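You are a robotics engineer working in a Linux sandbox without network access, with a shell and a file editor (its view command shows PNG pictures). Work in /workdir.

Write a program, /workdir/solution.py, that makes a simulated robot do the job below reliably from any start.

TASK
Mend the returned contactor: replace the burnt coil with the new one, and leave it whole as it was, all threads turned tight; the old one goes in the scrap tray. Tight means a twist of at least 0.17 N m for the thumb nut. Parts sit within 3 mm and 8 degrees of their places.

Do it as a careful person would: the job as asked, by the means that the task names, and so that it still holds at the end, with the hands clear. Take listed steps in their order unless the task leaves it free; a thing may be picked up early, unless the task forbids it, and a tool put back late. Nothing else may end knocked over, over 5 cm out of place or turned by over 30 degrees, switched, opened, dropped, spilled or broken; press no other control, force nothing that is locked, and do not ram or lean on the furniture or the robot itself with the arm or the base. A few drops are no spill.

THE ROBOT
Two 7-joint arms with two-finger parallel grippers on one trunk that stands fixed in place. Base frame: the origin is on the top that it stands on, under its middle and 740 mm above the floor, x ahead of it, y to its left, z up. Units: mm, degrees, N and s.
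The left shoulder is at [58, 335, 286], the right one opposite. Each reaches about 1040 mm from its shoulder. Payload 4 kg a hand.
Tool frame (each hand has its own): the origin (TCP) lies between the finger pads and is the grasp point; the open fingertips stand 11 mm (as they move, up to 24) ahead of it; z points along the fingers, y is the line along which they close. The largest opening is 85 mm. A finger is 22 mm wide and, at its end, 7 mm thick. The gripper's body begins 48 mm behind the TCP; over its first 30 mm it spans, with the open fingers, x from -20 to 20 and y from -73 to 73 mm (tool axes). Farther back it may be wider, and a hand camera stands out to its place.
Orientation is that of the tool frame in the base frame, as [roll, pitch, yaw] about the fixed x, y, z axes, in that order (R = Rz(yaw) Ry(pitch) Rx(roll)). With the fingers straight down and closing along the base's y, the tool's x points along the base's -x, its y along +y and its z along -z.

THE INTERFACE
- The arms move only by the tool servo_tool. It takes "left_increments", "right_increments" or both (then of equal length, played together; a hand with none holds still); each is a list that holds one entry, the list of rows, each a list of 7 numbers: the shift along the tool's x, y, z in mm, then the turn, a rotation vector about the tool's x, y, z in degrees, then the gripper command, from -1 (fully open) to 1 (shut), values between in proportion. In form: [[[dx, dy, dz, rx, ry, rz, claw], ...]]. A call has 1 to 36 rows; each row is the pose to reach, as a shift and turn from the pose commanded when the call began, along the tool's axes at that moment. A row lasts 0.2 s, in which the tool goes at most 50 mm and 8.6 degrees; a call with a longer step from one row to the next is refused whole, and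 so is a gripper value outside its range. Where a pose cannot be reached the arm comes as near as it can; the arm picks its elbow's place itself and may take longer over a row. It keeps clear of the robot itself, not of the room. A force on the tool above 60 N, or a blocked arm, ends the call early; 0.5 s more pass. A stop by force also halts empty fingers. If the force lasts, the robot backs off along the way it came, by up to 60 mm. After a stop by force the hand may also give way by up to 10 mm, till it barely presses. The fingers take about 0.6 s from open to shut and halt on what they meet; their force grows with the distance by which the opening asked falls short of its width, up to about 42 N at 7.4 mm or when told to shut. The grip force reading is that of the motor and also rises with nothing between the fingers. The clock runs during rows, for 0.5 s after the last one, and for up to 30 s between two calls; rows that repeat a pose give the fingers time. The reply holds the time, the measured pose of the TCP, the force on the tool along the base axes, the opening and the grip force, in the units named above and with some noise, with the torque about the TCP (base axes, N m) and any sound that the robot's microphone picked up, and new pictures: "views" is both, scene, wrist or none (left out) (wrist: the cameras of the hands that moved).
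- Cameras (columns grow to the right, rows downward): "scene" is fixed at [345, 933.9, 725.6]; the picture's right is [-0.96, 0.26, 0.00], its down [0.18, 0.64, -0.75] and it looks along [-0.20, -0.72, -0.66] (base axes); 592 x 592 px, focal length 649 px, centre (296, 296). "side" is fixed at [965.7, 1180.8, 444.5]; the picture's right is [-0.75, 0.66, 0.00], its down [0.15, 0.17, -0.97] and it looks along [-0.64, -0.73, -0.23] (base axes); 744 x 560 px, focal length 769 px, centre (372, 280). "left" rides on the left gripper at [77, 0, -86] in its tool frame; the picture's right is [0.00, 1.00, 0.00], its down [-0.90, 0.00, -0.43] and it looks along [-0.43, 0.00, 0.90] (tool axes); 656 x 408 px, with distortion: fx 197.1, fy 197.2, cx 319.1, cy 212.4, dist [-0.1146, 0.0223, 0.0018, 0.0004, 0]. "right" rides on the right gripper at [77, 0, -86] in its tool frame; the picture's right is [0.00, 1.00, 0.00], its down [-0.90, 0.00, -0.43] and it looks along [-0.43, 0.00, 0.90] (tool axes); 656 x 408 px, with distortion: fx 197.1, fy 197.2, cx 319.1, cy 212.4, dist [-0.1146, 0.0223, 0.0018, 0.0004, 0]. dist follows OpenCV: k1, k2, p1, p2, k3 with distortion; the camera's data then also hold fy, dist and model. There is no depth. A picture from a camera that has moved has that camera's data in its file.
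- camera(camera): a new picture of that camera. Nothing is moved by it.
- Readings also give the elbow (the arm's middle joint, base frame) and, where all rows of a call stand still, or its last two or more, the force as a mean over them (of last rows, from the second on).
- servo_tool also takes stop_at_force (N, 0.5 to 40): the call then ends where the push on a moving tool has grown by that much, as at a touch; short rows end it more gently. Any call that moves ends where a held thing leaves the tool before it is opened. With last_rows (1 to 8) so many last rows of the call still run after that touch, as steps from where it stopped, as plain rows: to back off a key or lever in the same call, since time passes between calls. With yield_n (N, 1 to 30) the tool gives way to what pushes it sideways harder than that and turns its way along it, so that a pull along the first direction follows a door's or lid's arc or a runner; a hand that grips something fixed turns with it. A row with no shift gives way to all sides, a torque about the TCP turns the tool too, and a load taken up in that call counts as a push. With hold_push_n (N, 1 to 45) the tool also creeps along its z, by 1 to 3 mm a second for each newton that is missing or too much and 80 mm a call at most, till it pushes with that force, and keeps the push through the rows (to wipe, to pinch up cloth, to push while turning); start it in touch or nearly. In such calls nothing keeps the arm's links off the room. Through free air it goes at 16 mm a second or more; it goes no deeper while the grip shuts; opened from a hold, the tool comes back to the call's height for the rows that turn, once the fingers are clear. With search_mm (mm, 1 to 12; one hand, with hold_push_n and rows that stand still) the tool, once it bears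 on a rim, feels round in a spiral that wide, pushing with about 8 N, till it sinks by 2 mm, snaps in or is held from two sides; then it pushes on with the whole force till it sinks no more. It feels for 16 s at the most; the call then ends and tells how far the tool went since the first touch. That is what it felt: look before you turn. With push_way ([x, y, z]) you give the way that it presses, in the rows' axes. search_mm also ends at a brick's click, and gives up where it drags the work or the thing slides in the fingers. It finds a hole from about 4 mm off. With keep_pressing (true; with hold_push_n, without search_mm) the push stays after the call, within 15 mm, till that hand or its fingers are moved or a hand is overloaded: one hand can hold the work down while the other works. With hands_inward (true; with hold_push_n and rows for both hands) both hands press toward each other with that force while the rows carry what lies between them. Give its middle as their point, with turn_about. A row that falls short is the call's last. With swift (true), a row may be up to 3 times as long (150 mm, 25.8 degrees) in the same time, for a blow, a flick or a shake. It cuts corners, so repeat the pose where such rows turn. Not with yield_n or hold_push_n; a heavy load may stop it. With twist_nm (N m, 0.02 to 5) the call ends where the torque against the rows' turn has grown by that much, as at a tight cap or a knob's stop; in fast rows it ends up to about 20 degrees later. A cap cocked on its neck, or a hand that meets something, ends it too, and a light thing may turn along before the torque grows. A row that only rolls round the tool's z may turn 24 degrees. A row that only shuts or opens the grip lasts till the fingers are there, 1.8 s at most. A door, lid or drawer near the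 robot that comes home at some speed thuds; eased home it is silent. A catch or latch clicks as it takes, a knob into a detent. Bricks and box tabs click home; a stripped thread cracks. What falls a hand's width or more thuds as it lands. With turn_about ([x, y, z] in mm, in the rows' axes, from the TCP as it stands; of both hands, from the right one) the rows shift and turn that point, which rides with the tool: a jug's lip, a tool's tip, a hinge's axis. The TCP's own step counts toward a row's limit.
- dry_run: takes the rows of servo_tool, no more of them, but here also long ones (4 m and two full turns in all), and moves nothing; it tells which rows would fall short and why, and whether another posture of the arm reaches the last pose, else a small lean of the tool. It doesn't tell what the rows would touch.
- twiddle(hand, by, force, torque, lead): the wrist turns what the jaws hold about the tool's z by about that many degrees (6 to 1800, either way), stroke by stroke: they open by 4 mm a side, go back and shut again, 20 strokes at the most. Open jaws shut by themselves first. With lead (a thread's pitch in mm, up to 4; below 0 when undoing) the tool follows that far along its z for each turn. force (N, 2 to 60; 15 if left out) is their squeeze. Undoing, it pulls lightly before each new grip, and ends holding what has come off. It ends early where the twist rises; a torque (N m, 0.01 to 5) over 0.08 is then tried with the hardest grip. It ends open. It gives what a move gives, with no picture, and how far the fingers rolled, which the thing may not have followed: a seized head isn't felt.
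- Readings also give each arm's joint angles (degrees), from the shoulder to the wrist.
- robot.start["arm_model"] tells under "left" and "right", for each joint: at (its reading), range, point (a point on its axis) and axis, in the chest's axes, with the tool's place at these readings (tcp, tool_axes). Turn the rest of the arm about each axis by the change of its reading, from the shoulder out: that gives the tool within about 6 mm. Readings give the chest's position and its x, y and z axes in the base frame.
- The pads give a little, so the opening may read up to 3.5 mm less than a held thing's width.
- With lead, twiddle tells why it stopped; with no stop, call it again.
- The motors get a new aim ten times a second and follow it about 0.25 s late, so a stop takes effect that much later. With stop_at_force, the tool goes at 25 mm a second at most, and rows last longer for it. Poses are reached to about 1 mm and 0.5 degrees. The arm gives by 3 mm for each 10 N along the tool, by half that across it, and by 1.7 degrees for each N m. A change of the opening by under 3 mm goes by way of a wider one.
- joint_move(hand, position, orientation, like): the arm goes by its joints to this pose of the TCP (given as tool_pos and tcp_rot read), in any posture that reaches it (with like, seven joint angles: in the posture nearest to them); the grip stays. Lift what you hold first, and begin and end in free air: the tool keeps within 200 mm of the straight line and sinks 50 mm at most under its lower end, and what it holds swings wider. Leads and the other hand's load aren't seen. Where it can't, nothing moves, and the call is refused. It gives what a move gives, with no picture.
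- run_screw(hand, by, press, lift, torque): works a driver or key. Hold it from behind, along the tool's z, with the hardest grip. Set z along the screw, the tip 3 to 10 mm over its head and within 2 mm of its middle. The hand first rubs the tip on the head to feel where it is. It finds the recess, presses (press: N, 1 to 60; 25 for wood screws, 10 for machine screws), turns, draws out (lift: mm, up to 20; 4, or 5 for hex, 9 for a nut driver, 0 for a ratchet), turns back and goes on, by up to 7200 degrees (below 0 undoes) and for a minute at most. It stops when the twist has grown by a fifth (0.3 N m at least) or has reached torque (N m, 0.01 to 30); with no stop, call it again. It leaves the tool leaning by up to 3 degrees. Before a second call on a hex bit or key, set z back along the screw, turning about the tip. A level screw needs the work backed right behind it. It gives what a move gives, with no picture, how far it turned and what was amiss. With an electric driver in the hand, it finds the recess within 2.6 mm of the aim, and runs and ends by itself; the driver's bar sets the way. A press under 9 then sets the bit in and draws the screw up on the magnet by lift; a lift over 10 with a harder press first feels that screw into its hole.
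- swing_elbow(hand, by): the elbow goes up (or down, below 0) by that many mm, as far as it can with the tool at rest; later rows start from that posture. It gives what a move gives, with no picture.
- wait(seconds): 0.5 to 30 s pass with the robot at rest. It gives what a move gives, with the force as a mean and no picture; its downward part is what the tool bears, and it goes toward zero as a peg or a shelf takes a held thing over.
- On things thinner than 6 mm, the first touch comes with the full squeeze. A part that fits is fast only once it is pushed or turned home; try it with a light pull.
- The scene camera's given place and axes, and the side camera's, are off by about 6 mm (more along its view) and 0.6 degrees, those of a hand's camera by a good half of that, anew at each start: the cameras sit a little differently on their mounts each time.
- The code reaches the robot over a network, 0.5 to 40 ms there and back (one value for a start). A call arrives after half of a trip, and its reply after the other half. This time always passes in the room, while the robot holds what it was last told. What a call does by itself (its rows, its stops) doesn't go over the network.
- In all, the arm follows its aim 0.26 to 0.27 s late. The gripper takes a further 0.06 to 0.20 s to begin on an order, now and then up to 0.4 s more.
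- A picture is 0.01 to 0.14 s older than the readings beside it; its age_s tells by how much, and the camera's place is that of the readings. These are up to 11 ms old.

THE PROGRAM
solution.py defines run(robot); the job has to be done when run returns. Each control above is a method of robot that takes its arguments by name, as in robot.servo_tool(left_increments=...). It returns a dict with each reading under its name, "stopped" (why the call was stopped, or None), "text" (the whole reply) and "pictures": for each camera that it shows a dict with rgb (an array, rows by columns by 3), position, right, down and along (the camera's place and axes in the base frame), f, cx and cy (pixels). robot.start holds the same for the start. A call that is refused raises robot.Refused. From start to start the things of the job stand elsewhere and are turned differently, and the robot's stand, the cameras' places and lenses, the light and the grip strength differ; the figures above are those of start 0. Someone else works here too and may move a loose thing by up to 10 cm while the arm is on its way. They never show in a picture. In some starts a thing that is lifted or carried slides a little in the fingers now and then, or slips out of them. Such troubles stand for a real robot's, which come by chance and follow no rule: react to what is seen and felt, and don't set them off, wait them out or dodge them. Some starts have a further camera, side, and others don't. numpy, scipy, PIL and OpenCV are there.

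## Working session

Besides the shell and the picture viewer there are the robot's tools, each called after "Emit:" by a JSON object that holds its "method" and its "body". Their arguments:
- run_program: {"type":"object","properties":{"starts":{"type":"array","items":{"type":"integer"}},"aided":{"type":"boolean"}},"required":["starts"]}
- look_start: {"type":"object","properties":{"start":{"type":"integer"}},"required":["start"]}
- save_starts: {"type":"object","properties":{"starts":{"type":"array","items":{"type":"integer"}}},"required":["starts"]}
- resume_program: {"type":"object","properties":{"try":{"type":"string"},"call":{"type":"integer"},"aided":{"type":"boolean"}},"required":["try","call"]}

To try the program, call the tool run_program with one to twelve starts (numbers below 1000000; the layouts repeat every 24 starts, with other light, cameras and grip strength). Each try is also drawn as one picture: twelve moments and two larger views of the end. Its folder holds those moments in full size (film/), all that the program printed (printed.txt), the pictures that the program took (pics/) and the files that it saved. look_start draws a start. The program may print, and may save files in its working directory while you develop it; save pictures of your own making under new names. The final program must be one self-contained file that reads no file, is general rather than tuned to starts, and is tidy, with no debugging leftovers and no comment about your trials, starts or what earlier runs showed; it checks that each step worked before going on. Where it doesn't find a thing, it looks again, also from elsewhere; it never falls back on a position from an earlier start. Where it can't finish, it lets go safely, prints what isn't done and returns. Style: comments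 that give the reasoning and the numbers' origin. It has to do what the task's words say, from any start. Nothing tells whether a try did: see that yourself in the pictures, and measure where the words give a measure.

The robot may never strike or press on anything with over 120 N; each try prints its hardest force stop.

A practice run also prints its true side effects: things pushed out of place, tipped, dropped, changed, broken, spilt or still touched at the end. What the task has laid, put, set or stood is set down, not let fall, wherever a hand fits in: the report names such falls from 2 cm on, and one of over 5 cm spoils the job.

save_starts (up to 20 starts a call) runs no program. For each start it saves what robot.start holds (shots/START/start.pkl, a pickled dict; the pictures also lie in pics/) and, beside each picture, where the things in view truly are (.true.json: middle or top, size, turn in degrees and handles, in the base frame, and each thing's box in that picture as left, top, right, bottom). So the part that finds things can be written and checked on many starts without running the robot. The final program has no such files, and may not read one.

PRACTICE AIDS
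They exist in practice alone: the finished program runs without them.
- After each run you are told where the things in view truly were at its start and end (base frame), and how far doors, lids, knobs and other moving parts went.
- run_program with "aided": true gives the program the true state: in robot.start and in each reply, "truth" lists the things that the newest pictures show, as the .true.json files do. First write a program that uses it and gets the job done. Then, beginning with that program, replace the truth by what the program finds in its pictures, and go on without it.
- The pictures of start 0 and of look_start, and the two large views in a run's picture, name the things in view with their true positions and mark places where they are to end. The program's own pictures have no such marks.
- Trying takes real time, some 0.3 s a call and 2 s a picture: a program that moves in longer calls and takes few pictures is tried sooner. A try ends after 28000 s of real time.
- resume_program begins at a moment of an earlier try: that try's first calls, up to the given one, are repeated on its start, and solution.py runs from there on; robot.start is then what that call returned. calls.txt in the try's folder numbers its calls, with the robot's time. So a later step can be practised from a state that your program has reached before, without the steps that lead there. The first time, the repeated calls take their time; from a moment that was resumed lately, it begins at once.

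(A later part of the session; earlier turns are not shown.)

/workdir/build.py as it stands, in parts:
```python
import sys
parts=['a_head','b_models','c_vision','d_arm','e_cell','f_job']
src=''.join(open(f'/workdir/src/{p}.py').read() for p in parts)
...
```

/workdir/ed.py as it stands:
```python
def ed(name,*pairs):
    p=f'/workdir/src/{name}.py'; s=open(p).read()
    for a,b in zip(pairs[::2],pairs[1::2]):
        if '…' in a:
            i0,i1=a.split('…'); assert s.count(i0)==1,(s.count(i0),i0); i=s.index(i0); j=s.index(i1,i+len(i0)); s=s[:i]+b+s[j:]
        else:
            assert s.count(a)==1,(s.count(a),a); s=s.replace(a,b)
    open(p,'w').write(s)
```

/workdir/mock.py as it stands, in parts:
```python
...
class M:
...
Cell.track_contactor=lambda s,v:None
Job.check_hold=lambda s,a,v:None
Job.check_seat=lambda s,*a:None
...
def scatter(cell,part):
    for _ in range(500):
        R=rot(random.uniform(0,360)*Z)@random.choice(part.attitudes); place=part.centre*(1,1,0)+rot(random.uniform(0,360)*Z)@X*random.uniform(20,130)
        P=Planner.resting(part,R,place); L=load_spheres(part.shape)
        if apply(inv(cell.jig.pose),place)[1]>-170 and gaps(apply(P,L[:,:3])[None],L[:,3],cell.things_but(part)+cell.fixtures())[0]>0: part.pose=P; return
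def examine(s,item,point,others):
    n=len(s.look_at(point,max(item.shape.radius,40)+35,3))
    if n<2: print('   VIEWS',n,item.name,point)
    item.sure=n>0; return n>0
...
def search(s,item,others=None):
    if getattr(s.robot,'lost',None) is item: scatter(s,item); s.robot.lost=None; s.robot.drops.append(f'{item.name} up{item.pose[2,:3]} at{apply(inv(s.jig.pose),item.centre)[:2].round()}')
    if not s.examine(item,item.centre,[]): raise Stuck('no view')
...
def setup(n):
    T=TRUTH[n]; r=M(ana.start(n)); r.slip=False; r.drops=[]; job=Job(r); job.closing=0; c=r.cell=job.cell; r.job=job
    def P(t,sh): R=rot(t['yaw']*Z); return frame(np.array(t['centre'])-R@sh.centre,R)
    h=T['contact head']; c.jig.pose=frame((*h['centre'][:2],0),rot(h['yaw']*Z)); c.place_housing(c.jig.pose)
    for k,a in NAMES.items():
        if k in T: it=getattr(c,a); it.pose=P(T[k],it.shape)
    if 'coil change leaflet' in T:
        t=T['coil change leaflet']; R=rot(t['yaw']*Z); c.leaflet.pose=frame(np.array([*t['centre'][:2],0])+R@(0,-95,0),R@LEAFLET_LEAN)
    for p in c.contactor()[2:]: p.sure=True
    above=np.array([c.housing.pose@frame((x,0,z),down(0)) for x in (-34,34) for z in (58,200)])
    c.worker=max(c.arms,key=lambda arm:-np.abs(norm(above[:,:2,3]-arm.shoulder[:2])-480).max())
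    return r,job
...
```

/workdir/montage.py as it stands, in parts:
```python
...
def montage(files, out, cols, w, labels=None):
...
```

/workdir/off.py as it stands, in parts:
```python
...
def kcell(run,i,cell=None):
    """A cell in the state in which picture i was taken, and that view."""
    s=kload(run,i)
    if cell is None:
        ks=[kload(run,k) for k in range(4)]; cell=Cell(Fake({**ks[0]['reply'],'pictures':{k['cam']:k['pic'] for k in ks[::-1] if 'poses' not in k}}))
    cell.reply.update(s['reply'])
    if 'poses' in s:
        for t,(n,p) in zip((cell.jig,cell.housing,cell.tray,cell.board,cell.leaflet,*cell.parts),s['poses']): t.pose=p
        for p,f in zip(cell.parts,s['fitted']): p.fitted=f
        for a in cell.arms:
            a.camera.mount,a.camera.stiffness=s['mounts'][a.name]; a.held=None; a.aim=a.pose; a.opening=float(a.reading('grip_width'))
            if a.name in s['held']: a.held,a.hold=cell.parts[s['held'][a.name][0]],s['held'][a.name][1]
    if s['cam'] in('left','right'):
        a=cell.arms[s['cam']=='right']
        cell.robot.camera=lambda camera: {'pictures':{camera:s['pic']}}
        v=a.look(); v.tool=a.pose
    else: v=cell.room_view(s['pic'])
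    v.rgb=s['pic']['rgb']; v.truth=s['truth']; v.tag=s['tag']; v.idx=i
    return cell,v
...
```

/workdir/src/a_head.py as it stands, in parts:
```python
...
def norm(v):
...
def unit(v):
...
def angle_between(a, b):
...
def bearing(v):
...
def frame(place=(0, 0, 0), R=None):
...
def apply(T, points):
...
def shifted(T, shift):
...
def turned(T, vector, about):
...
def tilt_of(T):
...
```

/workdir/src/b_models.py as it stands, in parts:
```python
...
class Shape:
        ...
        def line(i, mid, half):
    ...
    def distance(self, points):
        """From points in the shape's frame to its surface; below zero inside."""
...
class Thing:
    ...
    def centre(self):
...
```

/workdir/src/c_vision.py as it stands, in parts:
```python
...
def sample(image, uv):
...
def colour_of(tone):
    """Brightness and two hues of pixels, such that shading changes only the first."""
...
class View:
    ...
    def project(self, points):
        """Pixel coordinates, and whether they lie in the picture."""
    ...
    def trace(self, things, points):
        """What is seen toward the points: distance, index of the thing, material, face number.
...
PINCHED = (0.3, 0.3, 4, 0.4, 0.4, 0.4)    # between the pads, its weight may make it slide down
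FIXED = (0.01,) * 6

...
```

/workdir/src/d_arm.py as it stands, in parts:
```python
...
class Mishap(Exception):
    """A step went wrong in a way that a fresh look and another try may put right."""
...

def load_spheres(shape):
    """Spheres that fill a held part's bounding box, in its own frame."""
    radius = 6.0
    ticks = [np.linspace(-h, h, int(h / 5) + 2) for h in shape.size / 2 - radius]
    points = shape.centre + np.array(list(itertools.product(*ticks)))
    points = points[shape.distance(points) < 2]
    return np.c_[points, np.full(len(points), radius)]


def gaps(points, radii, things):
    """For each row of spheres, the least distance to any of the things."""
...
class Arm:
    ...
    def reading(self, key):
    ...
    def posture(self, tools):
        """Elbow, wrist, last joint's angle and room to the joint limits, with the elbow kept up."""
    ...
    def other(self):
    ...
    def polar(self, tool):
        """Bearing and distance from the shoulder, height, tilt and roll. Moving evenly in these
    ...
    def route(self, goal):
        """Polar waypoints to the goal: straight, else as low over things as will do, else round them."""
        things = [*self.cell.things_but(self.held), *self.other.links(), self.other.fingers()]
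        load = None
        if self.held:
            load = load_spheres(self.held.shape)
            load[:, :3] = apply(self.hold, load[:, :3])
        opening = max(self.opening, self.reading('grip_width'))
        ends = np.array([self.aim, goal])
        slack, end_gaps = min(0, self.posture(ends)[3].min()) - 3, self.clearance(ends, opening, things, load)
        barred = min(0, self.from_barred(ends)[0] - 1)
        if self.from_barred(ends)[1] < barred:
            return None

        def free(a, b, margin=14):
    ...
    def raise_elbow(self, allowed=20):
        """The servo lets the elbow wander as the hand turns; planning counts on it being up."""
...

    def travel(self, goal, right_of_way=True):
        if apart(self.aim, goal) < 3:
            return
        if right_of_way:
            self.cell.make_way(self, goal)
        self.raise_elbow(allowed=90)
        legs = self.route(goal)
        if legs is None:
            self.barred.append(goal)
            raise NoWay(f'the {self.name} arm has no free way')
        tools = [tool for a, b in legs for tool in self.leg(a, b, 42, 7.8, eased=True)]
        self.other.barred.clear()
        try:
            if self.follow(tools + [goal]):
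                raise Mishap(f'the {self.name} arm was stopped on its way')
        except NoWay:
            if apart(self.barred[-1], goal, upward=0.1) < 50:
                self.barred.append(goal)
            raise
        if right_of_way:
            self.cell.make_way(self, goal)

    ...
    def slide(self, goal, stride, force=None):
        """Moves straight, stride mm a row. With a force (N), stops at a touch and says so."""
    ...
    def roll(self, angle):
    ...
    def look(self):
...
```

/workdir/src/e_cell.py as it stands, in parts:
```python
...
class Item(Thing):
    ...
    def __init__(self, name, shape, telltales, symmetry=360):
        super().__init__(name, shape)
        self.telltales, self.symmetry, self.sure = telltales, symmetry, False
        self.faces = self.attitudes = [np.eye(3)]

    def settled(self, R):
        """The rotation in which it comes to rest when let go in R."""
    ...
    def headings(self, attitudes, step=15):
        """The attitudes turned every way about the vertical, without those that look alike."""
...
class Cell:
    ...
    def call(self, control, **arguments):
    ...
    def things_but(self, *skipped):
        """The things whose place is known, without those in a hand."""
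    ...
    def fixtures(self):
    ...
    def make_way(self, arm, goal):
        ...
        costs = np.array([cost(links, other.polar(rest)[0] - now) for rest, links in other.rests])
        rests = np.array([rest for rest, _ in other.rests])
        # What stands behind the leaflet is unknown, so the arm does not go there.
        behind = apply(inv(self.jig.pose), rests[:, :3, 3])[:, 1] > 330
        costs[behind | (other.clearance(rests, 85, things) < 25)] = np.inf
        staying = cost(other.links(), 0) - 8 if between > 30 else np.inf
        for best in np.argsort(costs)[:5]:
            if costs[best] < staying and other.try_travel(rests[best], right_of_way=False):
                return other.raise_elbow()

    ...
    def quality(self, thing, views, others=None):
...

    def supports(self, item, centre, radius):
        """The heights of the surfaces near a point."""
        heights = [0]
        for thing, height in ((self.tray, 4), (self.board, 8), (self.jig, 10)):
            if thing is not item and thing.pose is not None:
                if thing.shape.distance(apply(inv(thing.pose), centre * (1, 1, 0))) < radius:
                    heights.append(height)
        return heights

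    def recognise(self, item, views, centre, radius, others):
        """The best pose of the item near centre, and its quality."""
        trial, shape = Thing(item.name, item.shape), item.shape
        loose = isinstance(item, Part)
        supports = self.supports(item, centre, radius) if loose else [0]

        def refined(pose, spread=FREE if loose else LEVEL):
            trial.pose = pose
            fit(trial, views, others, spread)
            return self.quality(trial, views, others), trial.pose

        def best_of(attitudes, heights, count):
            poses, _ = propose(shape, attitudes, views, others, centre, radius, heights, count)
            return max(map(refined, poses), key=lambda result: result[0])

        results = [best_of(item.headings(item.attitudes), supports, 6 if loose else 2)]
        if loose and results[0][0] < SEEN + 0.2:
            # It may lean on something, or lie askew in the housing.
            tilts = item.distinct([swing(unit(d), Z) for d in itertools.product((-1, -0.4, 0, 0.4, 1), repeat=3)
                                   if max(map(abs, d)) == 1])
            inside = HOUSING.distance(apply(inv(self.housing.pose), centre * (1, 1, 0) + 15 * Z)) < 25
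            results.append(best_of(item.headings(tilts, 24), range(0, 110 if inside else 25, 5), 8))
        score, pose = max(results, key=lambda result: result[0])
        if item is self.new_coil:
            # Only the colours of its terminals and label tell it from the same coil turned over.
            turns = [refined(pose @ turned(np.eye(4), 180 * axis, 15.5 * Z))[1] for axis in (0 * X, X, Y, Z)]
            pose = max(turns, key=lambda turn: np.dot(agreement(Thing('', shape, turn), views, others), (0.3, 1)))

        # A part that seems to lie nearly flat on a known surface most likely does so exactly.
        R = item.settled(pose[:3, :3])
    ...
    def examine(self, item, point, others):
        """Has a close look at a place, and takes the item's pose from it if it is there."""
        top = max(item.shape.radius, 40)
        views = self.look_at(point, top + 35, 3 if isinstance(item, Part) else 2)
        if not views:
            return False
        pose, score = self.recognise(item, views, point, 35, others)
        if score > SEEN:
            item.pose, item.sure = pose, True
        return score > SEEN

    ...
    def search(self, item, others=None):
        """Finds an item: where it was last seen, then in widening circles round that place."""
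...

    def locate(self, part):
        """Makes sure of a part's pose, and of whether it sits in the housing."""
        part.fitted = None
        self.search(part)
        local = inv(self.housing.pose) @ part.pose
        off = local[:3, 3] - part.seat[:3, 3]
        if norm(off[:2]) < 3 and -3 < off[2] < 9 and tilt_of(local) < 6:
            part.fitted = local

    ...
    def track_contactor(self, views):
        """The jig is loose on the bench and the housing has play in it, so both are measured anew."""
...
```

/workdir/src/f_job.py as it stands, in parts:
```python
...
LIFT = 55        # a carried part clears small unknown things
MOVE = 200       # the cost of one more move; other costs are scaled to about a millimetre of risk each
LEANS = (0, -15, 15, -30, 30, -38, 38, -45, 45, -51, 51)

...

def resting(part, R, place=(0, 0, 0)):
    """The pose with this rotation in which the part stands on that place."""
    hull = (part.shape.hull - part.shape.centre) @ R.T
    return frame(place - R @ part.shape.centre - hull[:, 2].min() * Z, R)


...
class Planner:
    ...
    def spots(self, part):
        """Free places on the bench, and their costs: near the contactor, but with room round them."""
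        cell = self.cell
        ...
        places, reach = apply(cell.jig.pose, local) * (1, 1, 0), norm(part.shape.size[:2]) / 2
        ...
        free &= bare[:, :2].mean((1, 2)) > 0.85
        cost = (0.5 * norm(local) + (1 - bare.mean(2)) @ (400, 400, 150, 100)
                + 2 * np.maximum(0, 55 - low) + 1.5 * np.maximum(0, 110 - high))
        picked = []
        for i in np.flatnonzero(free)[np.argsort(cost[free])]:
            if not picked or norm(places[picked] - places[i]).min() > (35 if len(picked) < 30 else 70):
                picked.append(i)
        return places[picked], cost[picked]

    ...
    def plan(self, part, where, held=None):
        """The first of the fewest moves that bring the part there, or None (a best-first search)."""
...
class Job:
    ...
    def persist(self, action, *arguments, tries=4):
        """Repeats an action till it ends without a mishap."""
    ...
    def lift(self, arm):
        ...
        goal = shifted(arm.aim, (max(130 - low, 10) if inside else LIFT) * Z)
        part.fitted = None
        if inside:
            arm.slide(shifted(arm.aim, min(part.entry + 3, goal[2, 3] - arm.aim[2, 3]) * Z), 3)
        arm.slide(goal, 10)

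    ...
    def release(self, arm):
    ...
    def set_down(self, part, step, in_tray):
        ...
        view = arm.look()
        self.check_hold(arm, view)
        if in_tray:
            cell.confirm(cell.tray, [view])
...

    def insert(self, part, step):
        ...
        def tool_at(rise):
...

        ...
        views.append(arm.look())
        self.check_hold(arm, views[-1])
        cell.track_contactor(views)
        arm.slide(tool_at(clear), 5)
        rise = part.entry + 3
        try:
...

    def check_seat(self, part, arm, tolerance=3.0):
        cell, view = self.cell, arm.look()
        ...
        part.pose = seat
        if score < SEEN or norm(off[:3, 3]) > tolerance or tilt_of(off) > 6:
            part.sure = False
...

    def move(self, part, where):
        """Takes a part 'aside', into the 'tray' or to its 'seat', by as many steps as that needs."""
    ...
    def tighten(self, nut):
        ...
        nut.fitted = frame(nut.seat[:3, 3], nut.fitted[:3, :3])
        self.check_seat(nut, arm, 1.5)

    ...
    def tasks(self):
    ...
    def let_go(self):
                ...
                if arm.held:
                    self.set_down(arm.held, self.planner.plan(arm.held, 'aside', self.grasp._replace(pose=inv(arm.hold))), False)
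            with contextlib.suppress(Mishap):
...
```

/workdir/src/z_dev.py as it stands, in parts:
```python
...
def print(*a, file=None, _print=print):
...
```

```bash
cd /workdir; cat > /tmp/e1.py <<'E'
from ed import ed
ed('d_arm',
"    def travel(self, goal, right_of_way=True):",
'''    def untwist(self):
        """A long swing leaves the upper arm twisted. High up there is room to undo that by the joints."""
        if abs(self.reading('joint angles')[2]) > 20:
            (elbow,), (wrist,), (roll,), _ = self.posture(self.aim[None])
            upper, fore, side = elbow - self.shoulder, wrist - elbow, -np.sign(self.shoulder[1])
            outward = unit((wrist - self.shoulder) * (1, 1, 0))
            like = [side * bearing(outward), 90 - angle_between(upper, outward), 0, angle_between(upper, fore), 0,
                    angle_between(fore, -Z), side * roll]
            with contextlib.suppress(self.cell.robot.Refused):
                self.cell.call('joint_move', hand=self.name, position=self.reading('tool_pos').tolist(),
                               orientation=self.reading('tcp_rot').tolist(), like=np.round(like, 1).tolist())
            self.aim = self.pose
        self.raise_elbow()

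    def travel(self, goal, right_of_way=True):''',
"def load_spheres(shape):", "@functools.lru_cache(16)\ndef load_spheres(shape):",
'''            load = load_spheres(self.held.shape)
''','''            load = load_spheres(self.held.shape).copy()
''')
ed('e_cell',
"return other.raise_elbow()", "return other.untwist()",
'''        def refined(pose, spread=FREE if loose else LEVEL):…        def best_of''',
'''        def refined(pose, spread=FREE if loose else LEVEL):
            trial.pose = pose
            fit(trial, views, others, spread)
            return self.quality(trial, views, others) - loose * self.overlap(trial, others), trial.pose

''',
'''        results = [best_of(item.headings(item.attitudes), supports, 6 if loose else 2)]
        if loose and results[0][0] < SEEN + 0.2:''',
'''        results = [best_of(item.headings(item.attitudes), supports, 6 if loose else 2)]
        # Where it was last seen, and its seat, are the likeliest places.
        for guess in [item.pose] * (item.pose is not None) + (self.seats(item) if loose else []):
            if norm((apply(guess, shape.centre) - centre)[:2]) < radius:
                score, pose = refined(guess)
                results.append((score + 0.03, pose))
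        if loose and max(score for score, _ in results) < item.enough + 0.2:''',
"    def recognise(self, item, views, centre, radius, others):",
'''    def seats(self, part):
        """The poses of a part in the housing: home, and caught a little above."""
        return [self.housing.pose @ part.seat @ frame(rise * Z) for rise in (0, 6, 12)]

    def overlap(self, thing, others):
        """A penalty for sticking in other things, beyond the fifth that the filled-in hollows of the models explain."""
        points = apply(thing.pose, load_spheres(thing.shape)[:, :3])
        inside = gaps(points[:, None], 0, [other for other in others if other is not self.easel]) < 0
        return 2 * max(0, inside.mean() - 0.2)

    def recognise(self, item, views, centre, radius, others):''',
'''        if score > SEEN:
            item.pose, item.sure = pose, True
        return score > SEEN''',
'''        if score > item.enough:
            item.pose, item.sure = pose, True
        return score > item.enough''',
'''        self.faces = self.attitudes = [np.eye(3)]
''','''        self.faces = self.attitudes = [np.eye(3)]
        self.enough = 0.8 if shape is NUT else SEEN    # any brass patch looks a little like a nut
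''',
'''        part.fitted = None
        self.search(part)
''','''        part.fitted, others = None, self.things_but(part)
        place = part.centre if self.on_jig(part) else part.centre * (1, 1, 0) + 10 * Z
        if not self.examine(part, place, others):
            self.search(part)
''',
"    def locate(self, part):",
'''    def on_jig(self, part, margin=0):
        return JIG.distance(apply(inv(self.jig.pose), part.centre * (1, 1, 0) + 5 * Z)) < margin

    def locate(self, part):''')
ed('f_job',
'''        cost = (0.5 * norm(local) + …        picked = []''',
'''        cost = (0.5 * norm(local) + (1 - bare.mean(2)) @ (400, 400, 150, 100)
                + 2 * np.maximum(0, 55 - low) + 1.5 * np.maximum(0, 110 - high))
        # The contactor faces the bench's edge, over which nothing must roll. Near a column the arms are cramped.
        cost += 1.5 * np.maximum(0, -70 - local[:, 1])
        cost += 3 * np.maximum(0, 200 - np.min([norm(places[:, :2] - arm.shoulder[:2]) for arm in cell.arms], axis=0))
''',
'''        goal = shifted(arm.aim, (max(130 - low, 10) if inside else LIFT) * Z)…    def release(self, arm):''',
'''        clear = max(130, low + 10) if inside else low + LIFT
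        goal = shifted(arm.aim, (clear - low) * Z)
        part.fitted = None
        if inside:
            arm.slide(shifted(arm.aim, min(part.entry + 3, clear - low) * Z), 3)
        arm.slide(goal, 10)
        # A part that has slid in the fingers hangs too low to be carried off.
        seen = self.check_hold(arm, arm.look())
        sag = clear - apply(part.pose, part.shape.hull)[:, 2].min() if seen else SLIDE
        if sag > 3:
            arm.slide(shifted(arm.aim, sag * Z), 5)

    def check_hold(self, arm, view):
        """Measures how the part sits in the fingers, as it may have slid. Says whether that could be seen."""
        part, tool, others = arm.held, arm.pose, self.cell.things_but()
        view = copy.copy(view)
        view.near = [thing for thing in view.near if thing.name != 'held']

        def refined(slide, turn, spread):
            part.pose = shifted(turned(tool @ arm.hold, turn * tool[:3, 1], tool[:3, 3]), -slide * Z)
            fit(part, [view], others, spread)
            return self.cell.quality(part, [view], others) - abs(turn) / 600, part.pose

        results = [refined(slide, 0, PINCHED) for slide in (0, 5)]
        if max(score for score, _ in results) < part.enough + 0.05:
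            results += [refined(slide, turn, SWUNG) for slide in range(0, SLIDE, 7) for turn in (0, -15, 15, -30, 30)]
        score, pose = max(results, key=lambda result: result[0])
        if score > 0.8 * SEEN:
            arm.hold = inv(tool) @ pose
        part.pose = tool @ arm.hold
        return score > 0.8 * SEEN

''',
"LEANS = (", "SLIDE = 30       # so far a part can slide before it leaves the pads\nLEANS = (",
'''        self.check_hold(arm, view)
        if in_tray:''','''        leeway = 6 if self.check_hold(arm, view) else SLIDE + 10
        if in_tray:''',
'''        touched = arm.slide(shifted(tool, 5 * Z), 5, force=4)…            arm.slide(shifted(arm.aim, 35 * Z), 10)''',
'''        touched = arm.slide(shifted(tool, (leeway - 1) * Z), 5, force=4) or arm.slide(shifted(tool, -leeway * Z), 1, force=3)
        if not touched or arm.pose[2, 3] - tool[2, 3] > leeway:
''',
'''        self.check_hold(arm, views[-1])
        cell.track_contactor(views)
        arm.slide(tool_at(clear), 5)
''','''        if not self.check_hold(arm, views[-1]) or tilt_of(arm.hold @ self.grasp.pose) > 6:
            raise Mishap(f'the {part.name} has shifted in the fingers')
        cell.track_contactor(views)
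        arm.slide(tool_at(clear), 5)
''',
"def check_seat(self, part, arm, tolerance=3.0):","def check_seat(self, part, arm):",
"norm(off[:3, 3]) > tolerance","norm(off[:3, 3]) > 3",
"self.check_seat(nut, arm, 1.5)","self.check_seat(nut, arm)",
'''            if where == 'aside' and not arm and JIG…            if not arm:
                self.pick''',
'''            if where == 'aside' and not arm and not cell.on_jig(part, 15) and part.centre[2] < 55:
                return
            if arm and where == 'seat':    # it would not go in, so it is gripped anew
                self.set_down(part, self.next_step(part, 'aside', arm), False)
                continue
            step = self.next_step(part, where, arm)
''',
'''    def move(self, part, where):''',
'''    def next_step(self, part, where, holder=None):
        held = self.grasp._replace(pose=inv(holder.hold)) if holder else None
        step = self.planner.plan(part, where, held)
        if not step:
            # What was barred may have come free, and the part may not lie as was thought.
            self.planner.bad_spots.clear()
            for arm in self.cell.arms:
                arm.barred.clear()
            part.sure = bool(holder)
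            raise Mishap(f'there is no way to move the {part.name}')
        return step

    def move(self, part, where):''',
"self.planner.plan(arm.held, 'aside', self.grasp._replace(pose=inv(arm.hold)))","self.next_step(arm.held, 'aside', arm)")
ed('c_vision',"FIXED = (0.01,) * 6","SWUNG = (3, 3, 4, 6, 6, 1)                # and it may turn about the line between them\nFIXED = (0.01,) * 6")
E
python3 /tmp/e1.py 2>&1 | tail -3 ; cd /workdir; PYTHONPATH=/workdir python3 /tmp/e1.py; grep -n "if not arm:" -A2 src/f_job.py
```

```text
472:            if not arm:
473-                self.pick(part, step.grasp)
474-            if step.last and where == 'seat':Traceback (most recent call last):
  File "/tmp/e1.py", line 2, in <module>
    ed('d_arm',
    ~~^^^^^^^^^
    "    def travel(self, goal, right_of_way=True):",
    ^^^^^^^^^^^^^^^^^^^^^^^^^^^^^^^^^^^^^^^^^^^^^^^^^
    ...<17 lines>...
    ''','''            load = load_spheres(self.held.shape).copy()
    ^^^^^^^^^^^^^^^^^^^^^^^^^^^^^^^^^^^^^^^^^^^^^^^^^^^^^^^^^^^^^^
    ''')
    ^^^^
  File "/workdir/ed.py", line 7, in ed
    assert s.count(a)==1,(s.count(a),a); s=s.replace(a,b)
           ^^^^^^^^^^^^^
AssertionError: (0, '            load = load_spheres(self.held.shape)\n')
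```

```bash
cd /workdir; grep -c "def untwist" src/d_arm.py; grep -c "def overlap" src/e_cell.py; grep -c "def next_step" src/f_job.py; sed -n 455,485p src/f_job.py
python3 - <<'E'
import re
s=open('/workdir/mock.py').read()
s=s.replace("Planner.resting(","resting(").replace("Job.check_hold=lambda s,a,v:None","Job.check_hold=lambda s,a,v:True\nArm.untwist=lambda s:None\nCell.bare=lambda s,p:(lambda l:(l[...,1]>-235)&(np.abs(l[...,0])<800))(apply(inv(s.jig.pose),p))")
s=s.replace("R@LEAFLET_LEAN)\n","R@LEAFLET_LEAN); c.easel.pose=c.leaflet.pose@frame(R=LEAFLET_LEAN.T)\n")
s=s.replace("""def examine(s,item,point,others):
""","""def examine(s,item,point,others):
    if getattr(s.robot,'lost',None) is item: return False
""").replace("scatter(s,item); s.robot.lost=None;","s.robot.lost=None; scatter(s,item);")
open('/workdir/mock.py','w').write(s)
s=open('/workdir/off.py').read()
s=s.replace("        for p,f in zip(cell.parts,s['fitted']): p.fitted=f\n","        for p,f in zip(cell.parts,s['fitted']): p.fitted=f\n        if cell.leaflet.pose is not None: cell.easel.pose=cell.leaflet.pose@frame(R=LEAFLET_LEAN.T)\n")
open('/workdir/off.py','w').write(s)
from ed import ed
ed('f_job','''        bare = np.zeros(rings.shape[:3], bool)…        free &= bare''','''        bare = cell.bare(rings)
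''')
ed('e_cell',"    def supports(self, item",'''    def bare(self, points):
        """Which of the points showed as bare bench in the first look round."""
        bare = np.zeros(points.shape[:-1], bool)
        for view in self.overview:
            uv, inside = view.project(points[~bare])
            light, red, yellow = np.moveaxis(colour_of(sample(view.tone, uv)), -1, 0)
            hidden = view.trace([], points[~bare])[1] >= 0
            bare[~bare] = inside & ~hidden & (np.abs(light) < 0.4) & (np.hypot(red, yellow) < 0.05)
        return bare

    def supports(self, item''')
E
nproc; (OMP_NUM_THREADS=1 timeout 500 python3 mock.py 0,2,3,4,5,6 > /tmp/m1.txt 2>&1 & OMP_NUM_THREADS=1 timeout 500 python3 mock.py 8,11,12,14,18,1 > /tmp/m2.txt 2>&1; wait); cat /tmp/m1.txt /tmp/m2.txt
```

```text
1
1
1
        return step

    def move(self, part, where):
        """Takes a part 'aside', into the 'tray' or to its 'seat', by as many steps as that needs."""
        cell = self.cell
        for _ in range(8):
            arm = next((arm for arm in cell.arms if arm.held), None)
            if where == 'tray' and not cell.tray.sure:
                self.find(cell.tray)
            if not arm and not part.sure:
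                cell.locate(part)
            if where == 'aside' and not arm and not cell.on_jig(part, 15) and part.centre[2] < 55:
                return
            if arm and where == 'seat':    # it would not go in, so it is gripped anew
                self.set_down(part, self.next_step(part, 'aside', arm), False)
                continue
            step = self.next_step(part, where, arm)
            if not arm:
                self.pick(part, step.grasp)
            if step.last and where == 'seat':
                return self.insert(part, step)
            self.set_down(part, step, step.last and where == 'tray')
            if step.last and where == 'tray':
                if not part.sure:
                    cell.locate(part)
                if (np.abs(apply(inv(cell.tray.pose), part.centre)) < (68, 53, 32)).all():
                    return
        raise Mishap(f'the {part.name} could not be brought to its place')

    def find(self, item):
        cell = self.cell
2
Traceback (most recent call last):
  File "/workdir/mock.py", line 100, in <module>
    print(n,job.cell.worker.name,res,'lifts',r.lifts,'drops',len(r.drops),'calls',r.calls,'t',round(r.t),'cpu',round(time.time()-t0),'tight',min(r.tight),'other',r.othermoves,'strokes',[job.nut_grasp(k)[1] for k in job.cell.nuts] if res=='ok' else '',flush=True)
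                                                                                                                                             ~~~^^^^^^^^^
ValueError: min() iterable argument is empty
8 right 360, in travel
    legs = self.route(goal)
  File "/workdir/src/d_arm.py", line 258, in route
    slack, end_gaps = min(0, self.posture(ends)[3].min()) - 3, self.clearance(ends, opening, things, load)
                                                               ~~~~~~~~~~~~~~^^^^^^^^^^^^^^^^^^^^^^^^^^^^^
  File "/workdir/src/d_arm.py", line 202, in clearance
    points, radii = self.spheres(tools, opening, load)
                    ~~~~~~~~~~~~^^^^^^^^^^^^^^^^^^^^^^
  File "/workdir/src/d_arm.py", line 181, in spheres
    local = hand_spheres(opening) if load is None else np.vstack([hand_spheres(opening), load])
            ~~~~~~~~~~~~^^^^^^^^^
TypeError: unhashable type: 'numpy.ndarray'
 lifts 0 drops 0 calls 1 t 4 cpu 0 tight (np.float64(21.9), [157.0, 208.0, 192.0]) other 0 strokes 
Traceback (most recent call last):
  File "/workdir/mock.py", line 100, in <module>
    print(n,job.cell.worker.name,res,'lifts',r.lifts,'drops',len(r.drops),'calls',r.calls,'t',round(r.t),'cpu',round(time.time()-t0),'tight',min(r.tight),'other',r.othermoves,'strokes',[job.nut_grasp(k)[1] for k in job.cell.nuts] if res=='ok' else '',flush=True)
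                                                                                                                                             ~~~^^^^^^^^^
ValueError: min() iterable argument is empty
```

```bash
cd /workdir; python3 - <<'E'
from ed import ed
ed('d_arm',"return np.array(self.cell.reply[f'{self.name}_{key}'], float)","return np.array(self.cell.reply[f'{self.name}_{key}'], float)[()]")
E
sed -i 's/min(r.tight)/min(r.tight,default=0)/' mock.py
(OMP_NUM_THREADS=1 timeout 500 python3 mock.py 0,2,3,4,5,6 > /tmp/m1.txt 2>&1 & OMP_NUM_THREADS=1 timeout 500 python3 mock.py 8,11,12,14,18,1 > /tmp/m2.txt 2>&1; wait); cat /tmp/m1.txt /tmp/m2.txt
```

```text
0 right ok lifts 11 drops 0 calls 252 t 671 cpu 340 tight (np.float64(-18.8), [110.0, 175.0, 134.0]) other 28 strokes [120.0, 216.0]
Trying again: the left arm has no free way.
Trying again: there is no way to move the armature.
Trying again: the left arm has no free way.
Trying again: there is no way to move the head.
Trying again: the left arm has no free way.
Trying again: there is no way to move the head.
Trying again: the left arm has no free way.
2 left STUCK fit the head: the left arm has no free way LAST [] lifts 11 drops 0 calls 208 t 538 cpu 102 tight (np.float64(4.0), [60.0, -209.0, 131.0]) other 22 strokes 
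3 left ok lifts 10 drops 0 calls 209 t 543 cpu 3 tight (np.float64(90.8), [322.0, 194.0, 146.0]) other 2 strokes [216.0, 216.0]
4 right ok lifts 11 drops 0 calls 229 t 575 cpu 4 tight (np.float64(-3.2), [140.0, 209.0, 130.0]) other 7 strokes [216.0, 168.0]
5 left ok lifts 11 drops 0 calls 270 t 695 cpu 21 tight (np.float64(-4.9), [60.0, -209.0, 131.0]) other 10 strokes [216.0, 84.0]
6 left ok lifts 10 drops 0 calls 209 t 554 cpu 3 tight (np.float64(116.3), [52.0, -65.0, 380.0]) other 3 strokes [216.0, 216.0]
8 right ok lifts 11 drops 0 calls 232 t 605 cpu 8 tight (np.float64(-2.9), [140.0, 209.0, 130.0]) other 6 strokes [216.0, 168.0]
11 left ok lifts 10 drops 0 calls 207 t 547 cpu 4 tight (np.float64(83.9), [294.0, 180.0, 152.0]) other 2 strokes [216.0, 216.0]
12 left ok lifts 10 drops 0 calls 209 t 554 cpu 3 tight (np.float64(76.0), [258.0, 103.0, 177.0]) other 1 strokes [216.0, 216.0]
14 right ok lifts 11 drops 0 calls 245 t 635 cpu 15 tight (np.float64(3.6), [110.0, 209.0, 133.0]) other 24 strokes [120.0, 216.0]
Trying again: the right arm has no free way.
Trying again: the right arm has no free way.
Trying again: the right arm has no free way.
Trying again: the right arm has no free way.
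Trying again: the right arm has no free way.
Trying again: the right arm has no free way.
18 right STUCK lift off the head: the right arm has no free way LAST [] lifts 3 drops 0 calls 87 t 255 cpu 58 tight (np.float64(13.0), [10.0, 209.0, 130.0]) other 2 strokes 
1 left ok lifts 10 drops 0 calls 206 t 550 cpu 4 tight (np.float64(73.9), [295.0, 232.0, 182.0]) other 1 strokes [216.0, 216.0]
```

```bash
cd /workdir; cat > /tmp/p.py <<'E'
import sys; sys.argv=['x']+sys.argv[1:]
from mock import *
import mock
_plan=Planner.plan
def plan(s,part,where,held=None):
    t0=time.time(); r=_plan(s,part,where,held); c=s.cell
    print(f'plan {part.name} {where} held={bool(held)} {time.time()-t0:.1f}s', None if not r else (r.grasp.arm.name,'lean',round(angle_between((part.pose@r.grasp.pose)[:3,2],-Z)),round(angle_between((r.goal@r.grasp.pose)[:3,2],-Z)),'at',apply(inv(c.jig.pose),r.goal[:3,3]).round(),r.goal[:3,3].round(),'yaw',round(bearing((inv(c.jig.pose)@r.goal)[:3,0])),'up',r.goal[2,:3],r.last),flush=True); return r
Planner.plan=plan
_route=Arm.route
def route(s,g):
    t0=time.time(); r=_route(s,g)
    if r is None or time.time()-t0>1: print('  route',s.name,s.polar(s.aim),'->',s.polar(g),r and len(r),f'{time.time()-t0:.1f}s','other',s.other.polar(s.other.aim),flush=True)
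    return r
Arm.route=route
n=int(sys.argv[1]); random.seed(n*1000+int(sys.argv[3]) if len(sys.argv)>3 else 0); r,job=setup(n); r.chance=float(sys.argv[2]) if len(sys.argv)>2 else 0
c=job.cell; print('jig',c.jig.pose[:2,3],bearing(c.jig.pose[:3,0]),[(t.name,apply(inv(c.jig.pose),t.centre)[:2].round()) for t in (c.tray,c.board,*(a.column for a in c.arms))])
for t in job.tasks()[1:]: job.persist(*t[1:],tries=3)
E
cp /tmp/p.py t18.py; (OMP_NUM_THREADS=1 timeout 100 python3 t18.py 0 > /tmp/m1.txt 2>&1 & OMP_NUM_THREADS=1 timeout 60 python3 t18.py 2 > /tmp/m2.txt 2>&1;  OMP_NUM_THREADS=1 timeout 40 python3 t18.py 18 > /tmp/m3.txt 2>&1; wait); cat /tmp/m1.txt /tmp/m2.txt /tmp/m3.txt | cut -c1-220
```

```text
jig [110. 175.] 90.0 [('scrap tray', array([335., -81.])), ('board', array([-308.,  -35.])), ('robot', array([155.,  50.])), ('robot', array([-505.,   50.]))]
plan thumb nut aside held=True 0.1s ('right', 'lean', 0, 0, 'at', array([-160.,  -80.,    0.]), array([190.,  15.,   0.]), 'yaw', 0, 'up', array([-0., -0.,  1.]), True)
plan thumb nut aside held=True 0.1s ('right', 'lean', 0, 0, 'at', array([-240.,  340.,    0.]), array([-230.,  -65.,    0.]), 'yaw', 60, 'up', array([-0.,  0.,  1.]), True)
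plan head aside held=False 0.1s ('right', 'lean', 0, 0, 'at', array([-380.,  280.,    0.]), array([-170., -205.,    0.]), 'yaw', 60, 'up', array([-0.,  0.,  1.]), True)
  route right [ 137.6  393.    87.1   -0.     0.  -101.6] -> [ 84.4 507.7 152.    0.   -0.    5.6] 4 2.0s other [120. 490. 380.   0.  -0.  -0.]
plan armature aside held=False 0.1s ('right', 'lean', 0, 0, 'at', array([  -0., -140.,    0.]), array([250., 175.,   0.]), 'yaw', 0, 'up', array([-0.,  0.,  1.]), True)
  route right [151.4 261.9  95.5   0.    0.   -1.4] -> [ 84.4 507.7 149.    0.   -0.    5.6] 3 1.1s other [120. 490. 380.   0.  -0.  -0.]
plan burnt coil tray held=False 0.0s ('right', 'lean', 0, 24, 'at', array([329., -92.,  11.]), array([202., 504.,  11.]), 'yaw', 180, 'up', array([-0.4,  0. ,  0.9]), True)
plan new coil seat held=False 3.6s ('left', 'lean', 15, 15, 'at', array([-301.,  201.,    0.]), array([ -91., -126.,    0.]), 'yaw', 30, 'up', array([-0.,  0.,  1.]), False)
plan new coil seat held=False 0.1s ('right', 'lean', 0, 0, 'at', array([ 0.,  0., 25.]), array([110., 175.,  25.]), 'yaw', 0, 'up', array([0., 0., 1.]), True)
  route left [-106.7  491.4   89.4  -10.9   10.3   46.7] -> [-135.  270.  380.    0.   -0.   -0.] 5 1.1s other [ -0. 380. 380.   0.  -0.   0.]
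  route left [-150.  270.  380.    0.   -0.    0.] -> [120. 490. 380.   0.  -0.   0.] None 8.3s other [ 83.5 458.1 170.    0.   -0.    6.5]
  route left [-150.  270.  380.    0.   -0.    0.] -> [120. 380. 380.   0.  -0.   0.] None 7.8s other [ 83.5 458.1 170.    0.   -0.    6.5]
  route left [-150.  270.  380.    0.   -0.    0.] -> [105. 380. 380.   0.  -0.  -0.] None 7.5s other [ 83.5 458.1 170.    0.   -0.    6.5]
  route left [-150.  270.  380.    0.   -0.    0.] -> [105. 490. 380.   0.  -0.  -0.] None 8.7s other [ 83.5 458.1 170.    0.   -0.    6.5]
  route left [-150.  270.  380.    0.   -0.    0.] -> [ 30. 490. 380.   0.  -0.   0.] None 7.2s other [ 83.5 458.1 170.    0.   -0.    6.5]
  route left [-150.  270.  380.    0.   -0.    0.] -> [120. 490. 380.   0.  -0.   0.] None 7.8s other [ 84.2 507.8 165.    0.   -0.    5.8]
  route left [-150.  270.  380.    0.   -0.    0.] -> [120. 380. 380.   0.  -0.   0.] None 7.5s other [ 84.2 507.8 165.    0.   -0.    5.8]
  route left [-150.  270.  380.    0.   -0.    0.] -> [105. 380. 380.   0.  -0.  -0.] None 7.1s other [ 84.2 507.8 165.    0.   -0.    5.8]
  route left [-150.  270.  380.    0.   -0.    0.] -> [105. 490. 380.   0.  -0.  -0.] None 7.7s other [ 84.2 507.8 165.    0.   -0.    5.8]
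  route left [-150.  270.  380.    0.   -0.    0.] -> [ 30. 380. 380.   0.  -0.   0.] None 6.2s other [ 84.2 507.8 165.    0.   -0.    5.8]
plan armature seat held=False 0.1s ('right', 'lean', 7, 7, 'at', array([ 0.,  0., 49.]), array([110., 175.,  49.]), 'yaw', 0, 'up', array([0., 0., 1.]), True)
  route left [-150.  270.  380.    0.   -0.    0.] -> [120. 490. 380.   0.  -0.   0.] None 7.8s other [ 84.2 507.8 165.    0.   -0.    5.8]
jig [  60. -175.] 90.0 [('scrap tray', array([331.,   9.])), ('board', array([-328.,  -77.])), ('robot', array([505.,  -0.])), ('robot', array([-155.,   -0.]))]
plan thumb nut aside held=True 0.1s ('left', 'lean', 0, 12, 'at', array([ 22., 120.,   1.]), array([ -60., -153.,    1.]), 'yaw', 120, 'up', array([-0.1, -0.2,  1. ]), True)
plan thumb nut aside held=True 0.0s ('left', 'lean', 0, 0, 'at', array([320., 220.,   0.]), array([-160.,  145.,    0.]), 'yaw', -60, 'up', array([-0.,  0.,  1.]), True)
plan head aside held=False 0.0s ('left', 'lean', 7, 7, 'at', array([340., 380.,   0.]), array([-320.,  165.,    0.]), 'yaw', -120, 'up', array([-0., -0.,  1.]), True)
  route left [-140.   287.4   87.1   -0.    -0.  -154. ] -> [-90.  497.6 151.6  -0.   -7.   -0. ] 3 1.1s other [-90. 490. 380.   0.  -0.   0.]
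  route left [-90.  504.9 166.   -0.   -7.   -0. ] -> [-156.5  414.2   91.    -5.6   -4.2  -53.5] 4 3.0s other [-90. 490. 380.   0.  -0.   0.]
plan armature aside held=False 0.0s ('left', 'lean', 7, 7, 'at', array([ 160., -100.,    0.]), array([160., -15.,   0.]), 'yaw', -60, 'up', array([-0., -0.,  1.]), True)
  route left [-155.7  409.9   95.1   -5.7   -4.1  -54.3] -> [-90.  497.6 148.6  -0.   -7.   -0. ] None 5.9s other [-90. 490. 380.   0.  -0.   0.]
Trying again: the left arm has no free way.
plan armature aside held=False 0.0s None
Trying again: there is no way to move the armature.
  route left [-155.7  409.9   95.1   -5.7   -4.1  -54.3] -> [ -90.   504.9  145.1    0.    -0.  -120. ] 4 1.7s other [-90. 490. 380.   0.  -0.  -0.]
plan armature aside held=False 0.0s ('left', 'lean', 7, 7, 'at', array([ 160., -100.,    0.]), array([160., -15.,   0.]), 'yaw', -60, 'up', array([-0., -0.,  1.]), True)
plan burnt coil tray held=False 0.0s ('left', 'lean', 7, 17, 'at', array([336.,  13.,  11.]), array([ 47., 161.,  11.]), 'yaw', 30, 'up', array([ 0.4, -0. ,  0.9]), True)
plan new coil seat held=False 2.2s ('right', 'lean', 30, 30, 'at', array([  -1., -141.,    0.]), array([ 201., -176.,    0.]), 'yaw', 120, 'up', array([-0.,  0.,  1.]), False)
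plan new coil seat held=False 0.1s ('left', 'lean', 7, 7, 'at', array([ 0.,  0., 25.]), array([  60., -175.,   25.]), 'yaw', 0, 'up', array([-0.,  0.,  1.]), True)
plan armature seat held=False 0.1s ('left', 'lean', 7, 7, 'at', array([ 0.,  0., 49.]), array([  60., -175.,   49.]), 'yaw', 0, 'up', array([-0.,  0.,  1.]), True)
plan head seat held=False 0.1s ('left', 'lean', 7, 7, 'at', array([ 0.,  0., 56.]), array([  60., -175.,   56.]), 'yaw', 0, 'up', array([-0.,  0.,  1.]), True)
  route left [-90.  504.9 165.   -0.   -7.    0. ] -> [-155.7  409.9   95.6   -5.7   -4.1  -54.3] 4 1.3s other [-90. 490. 380.   0.  -0.  -0.]
  route left [-156.5  414.2   91.    -5.6   -4.2  -53.5] -> [-90.  455.3 166.9  -0.   -7.   -0. ] None 9.8s other [-90. 490. 380.   0.  -0.  -0.]
  route left [-156.5  414.2   91.    -5.6   -4.2  -53.5] -> [-90.  504.9 168.   -0.   -7.   -0. ] None 9.8s other [-90. 490. 380.   0.  -0.  -0.]
Trying again: the left arm has no free way.
plan head aside held=True 0.0s ('left', 'lean', 7, 7, 'at', array([340., 380.,   0.]), array([-320.,  165.,    0.]), 'yaw', -120, 'up', array([-0., -0.,  1.]), True)
plan head seat held=False 12.6s None
Trying again: there is no way to move the head.
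plan head seat held=False 0.1s ('left', 'lean', 7, 7, 'at', array([ 0.,  0., 56.]), array([  60., -175.,   56.]), 'yaw', 0, 'up', array([-0.,  0.,  1.]), True)
jig [ 10. 175.] 90.0 [('scrap tray', array([315., -30.])), ('board', array([-316.,  -47.])), ('robot', array([155., -50.])), ('robot', array([-505.,  -50.]))]
plan thumb nut aside held=True 0.1s ('right', 'lean', 0, 0, 'at', array([-240.,  240.,    0.]), array([-230.,  -65.,    0.]), 'yaw', 30, 'up', array([-0.,  0.,  1.]), True)
  route right [137.6 392.8  87.1   0.    0.   18.4] -> [ 96.1 473.7 189.5   0.   -0.   -0.1] None 5.2s other [ 60. 490. 380.   0.  -0.   0.]
Trying again: the right arm has no free way.
  route right [137.6 392.8  87.1   0.    0.   18.4] -> [ 96.1 473.7 189.5   0.   -0.  -78.1] 5 4.3s other [ 60. 490. 380.   0.  -0.  -0.]
plan thumb nut aside held=True 0.1s ('right', 'lean', 0, 0, 'at', array([-320.,  160.,    0.]), array([-150., -145.,    0.]), 'yaw', 30, 'up', array([-0.,  0.,  1.]), True)
plan head aside held=False 0.1s ('right', 'lean', 0, 0, 'at', array([-300.,  380.,    0.]), array([-370., -125.,    0.]), 'yaw', 60, 'up', array([-0.,  0.,  1.]), True)
  route right [ 138.6  279.8   87.1    0.     0.  -156.6] -> [ 95.6 507.5 152.    0.   -0.   -5.6] 4 1.0s other [ 60. 490. 380.   0.  -0.  -0.]
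  route right [ 95.6 507.5 166.    0.   -0.   -5.6] -> [154.5 476.3  91.    0.    0.   -4.5] None 9.9s other [ 60. 490. 380.   0.  -0.  -0.]
Trying again: the right arm has no free way.
plan head aside held=True 0.0s ('right', 'lean', 0, 0, 'at', array([-300.,  380.,    0.]), array([-370., -125.,    0.]), 'yaw', 30, 'up', array([-0.,  0.,  1.]), True)
  route right [ 95.6 507.5 166.    0.   -0.   -5.6] -> [154.5 476.3  91.    0.    0.  -34.5] None 9.5s other [ 60. 490. 380.   0.  -0.  -0.]
Trying again: the right arm has no free way.
plan head aside held=True 0.0s ('right', 'lean', 0, 0, 'at', array([-300.,  380.,    0.]), array([-370., -125.,    0.]), 'yaw', 90, 'up', array([-0.,  0.,  1.]), True)
```

```bash
cd /workdir; python3 - <<'E'
from ed import ed
ed('f_job','''        # The contactor faces the bench's edge…        picked = []''',
'''        # The contactor faces the bench's edge, over which nothing must roll.
        cost += np.maximum(0, -100 - local[:, 1])
        # The arms are cramped near their columns, and have to squeeze past the stand to get behind it.
        cost += 3 * np.maximum(0, 180 - np.min([norm(places[:, :2] - arm.shoulder[:2]) for arm in cell.arms], axis=0))
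        cost += 2 * np.maximum(0, -places[:, 0] - 30)
''')
E
cat > t19.py <<'E'
from mock import *
from PIL import ImageDraw
ims=[]
for n in [int(x) for x in sys.argv[1].split(',')]:
    r,job=setup(n); c=job.cell; P=job.planner
    im=Image.new('RGB',(700,450),'white'); d=ImageDraw.Draw(im)
    def px(p): l=apply(inv(c.jig.pose),p); return (350+l[...,0]*.6),(280-l[...,1]*.6)
    def draw(t,col):
        h=apply(t.pose,t.shape.hull); x,y=px(h); pts=np.c_[x,y]; hh=ConvexHull(pts); d.polygon([tuple(p) for p in pts[hh.vertices]],outline=col)
    for t in c.things_but()+c.fixtures(): draw(t,'black')
    d.line([(0,280+235*.6),(700,280+235*.6)],fill='red'); d.text((5,5),f'{n} {c.worker.name}',fill='black')
    x,y=px(c.worker.shoulder); d.text((x-3,y-5),'W',fill='blue')
    for part in (*c.nuts,c.head,c.armature):
        pl,co=P.spots(part)
        s=P.plan(part,'aside'); part.fitted=None; part.pose=resting(part,part.settled(s.goal[:3,:3]),apply(s.goal,part.shape.centre)*(1,1,0)); draw(part,'red')
        if part is c.nuts[0]:
            for p,k in zip(pl,co):
                x,y=px(p); d.text((x-8,y-5),f'{k:.0f}',fill='green')
    ims.append(im)
montage(ims,'/workdir/pics/m.png',2,700)
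E
OMP_NUM_THREADS=1 python3 t19.py 0,18,2,4,3,11
```

```text
(no output)
```

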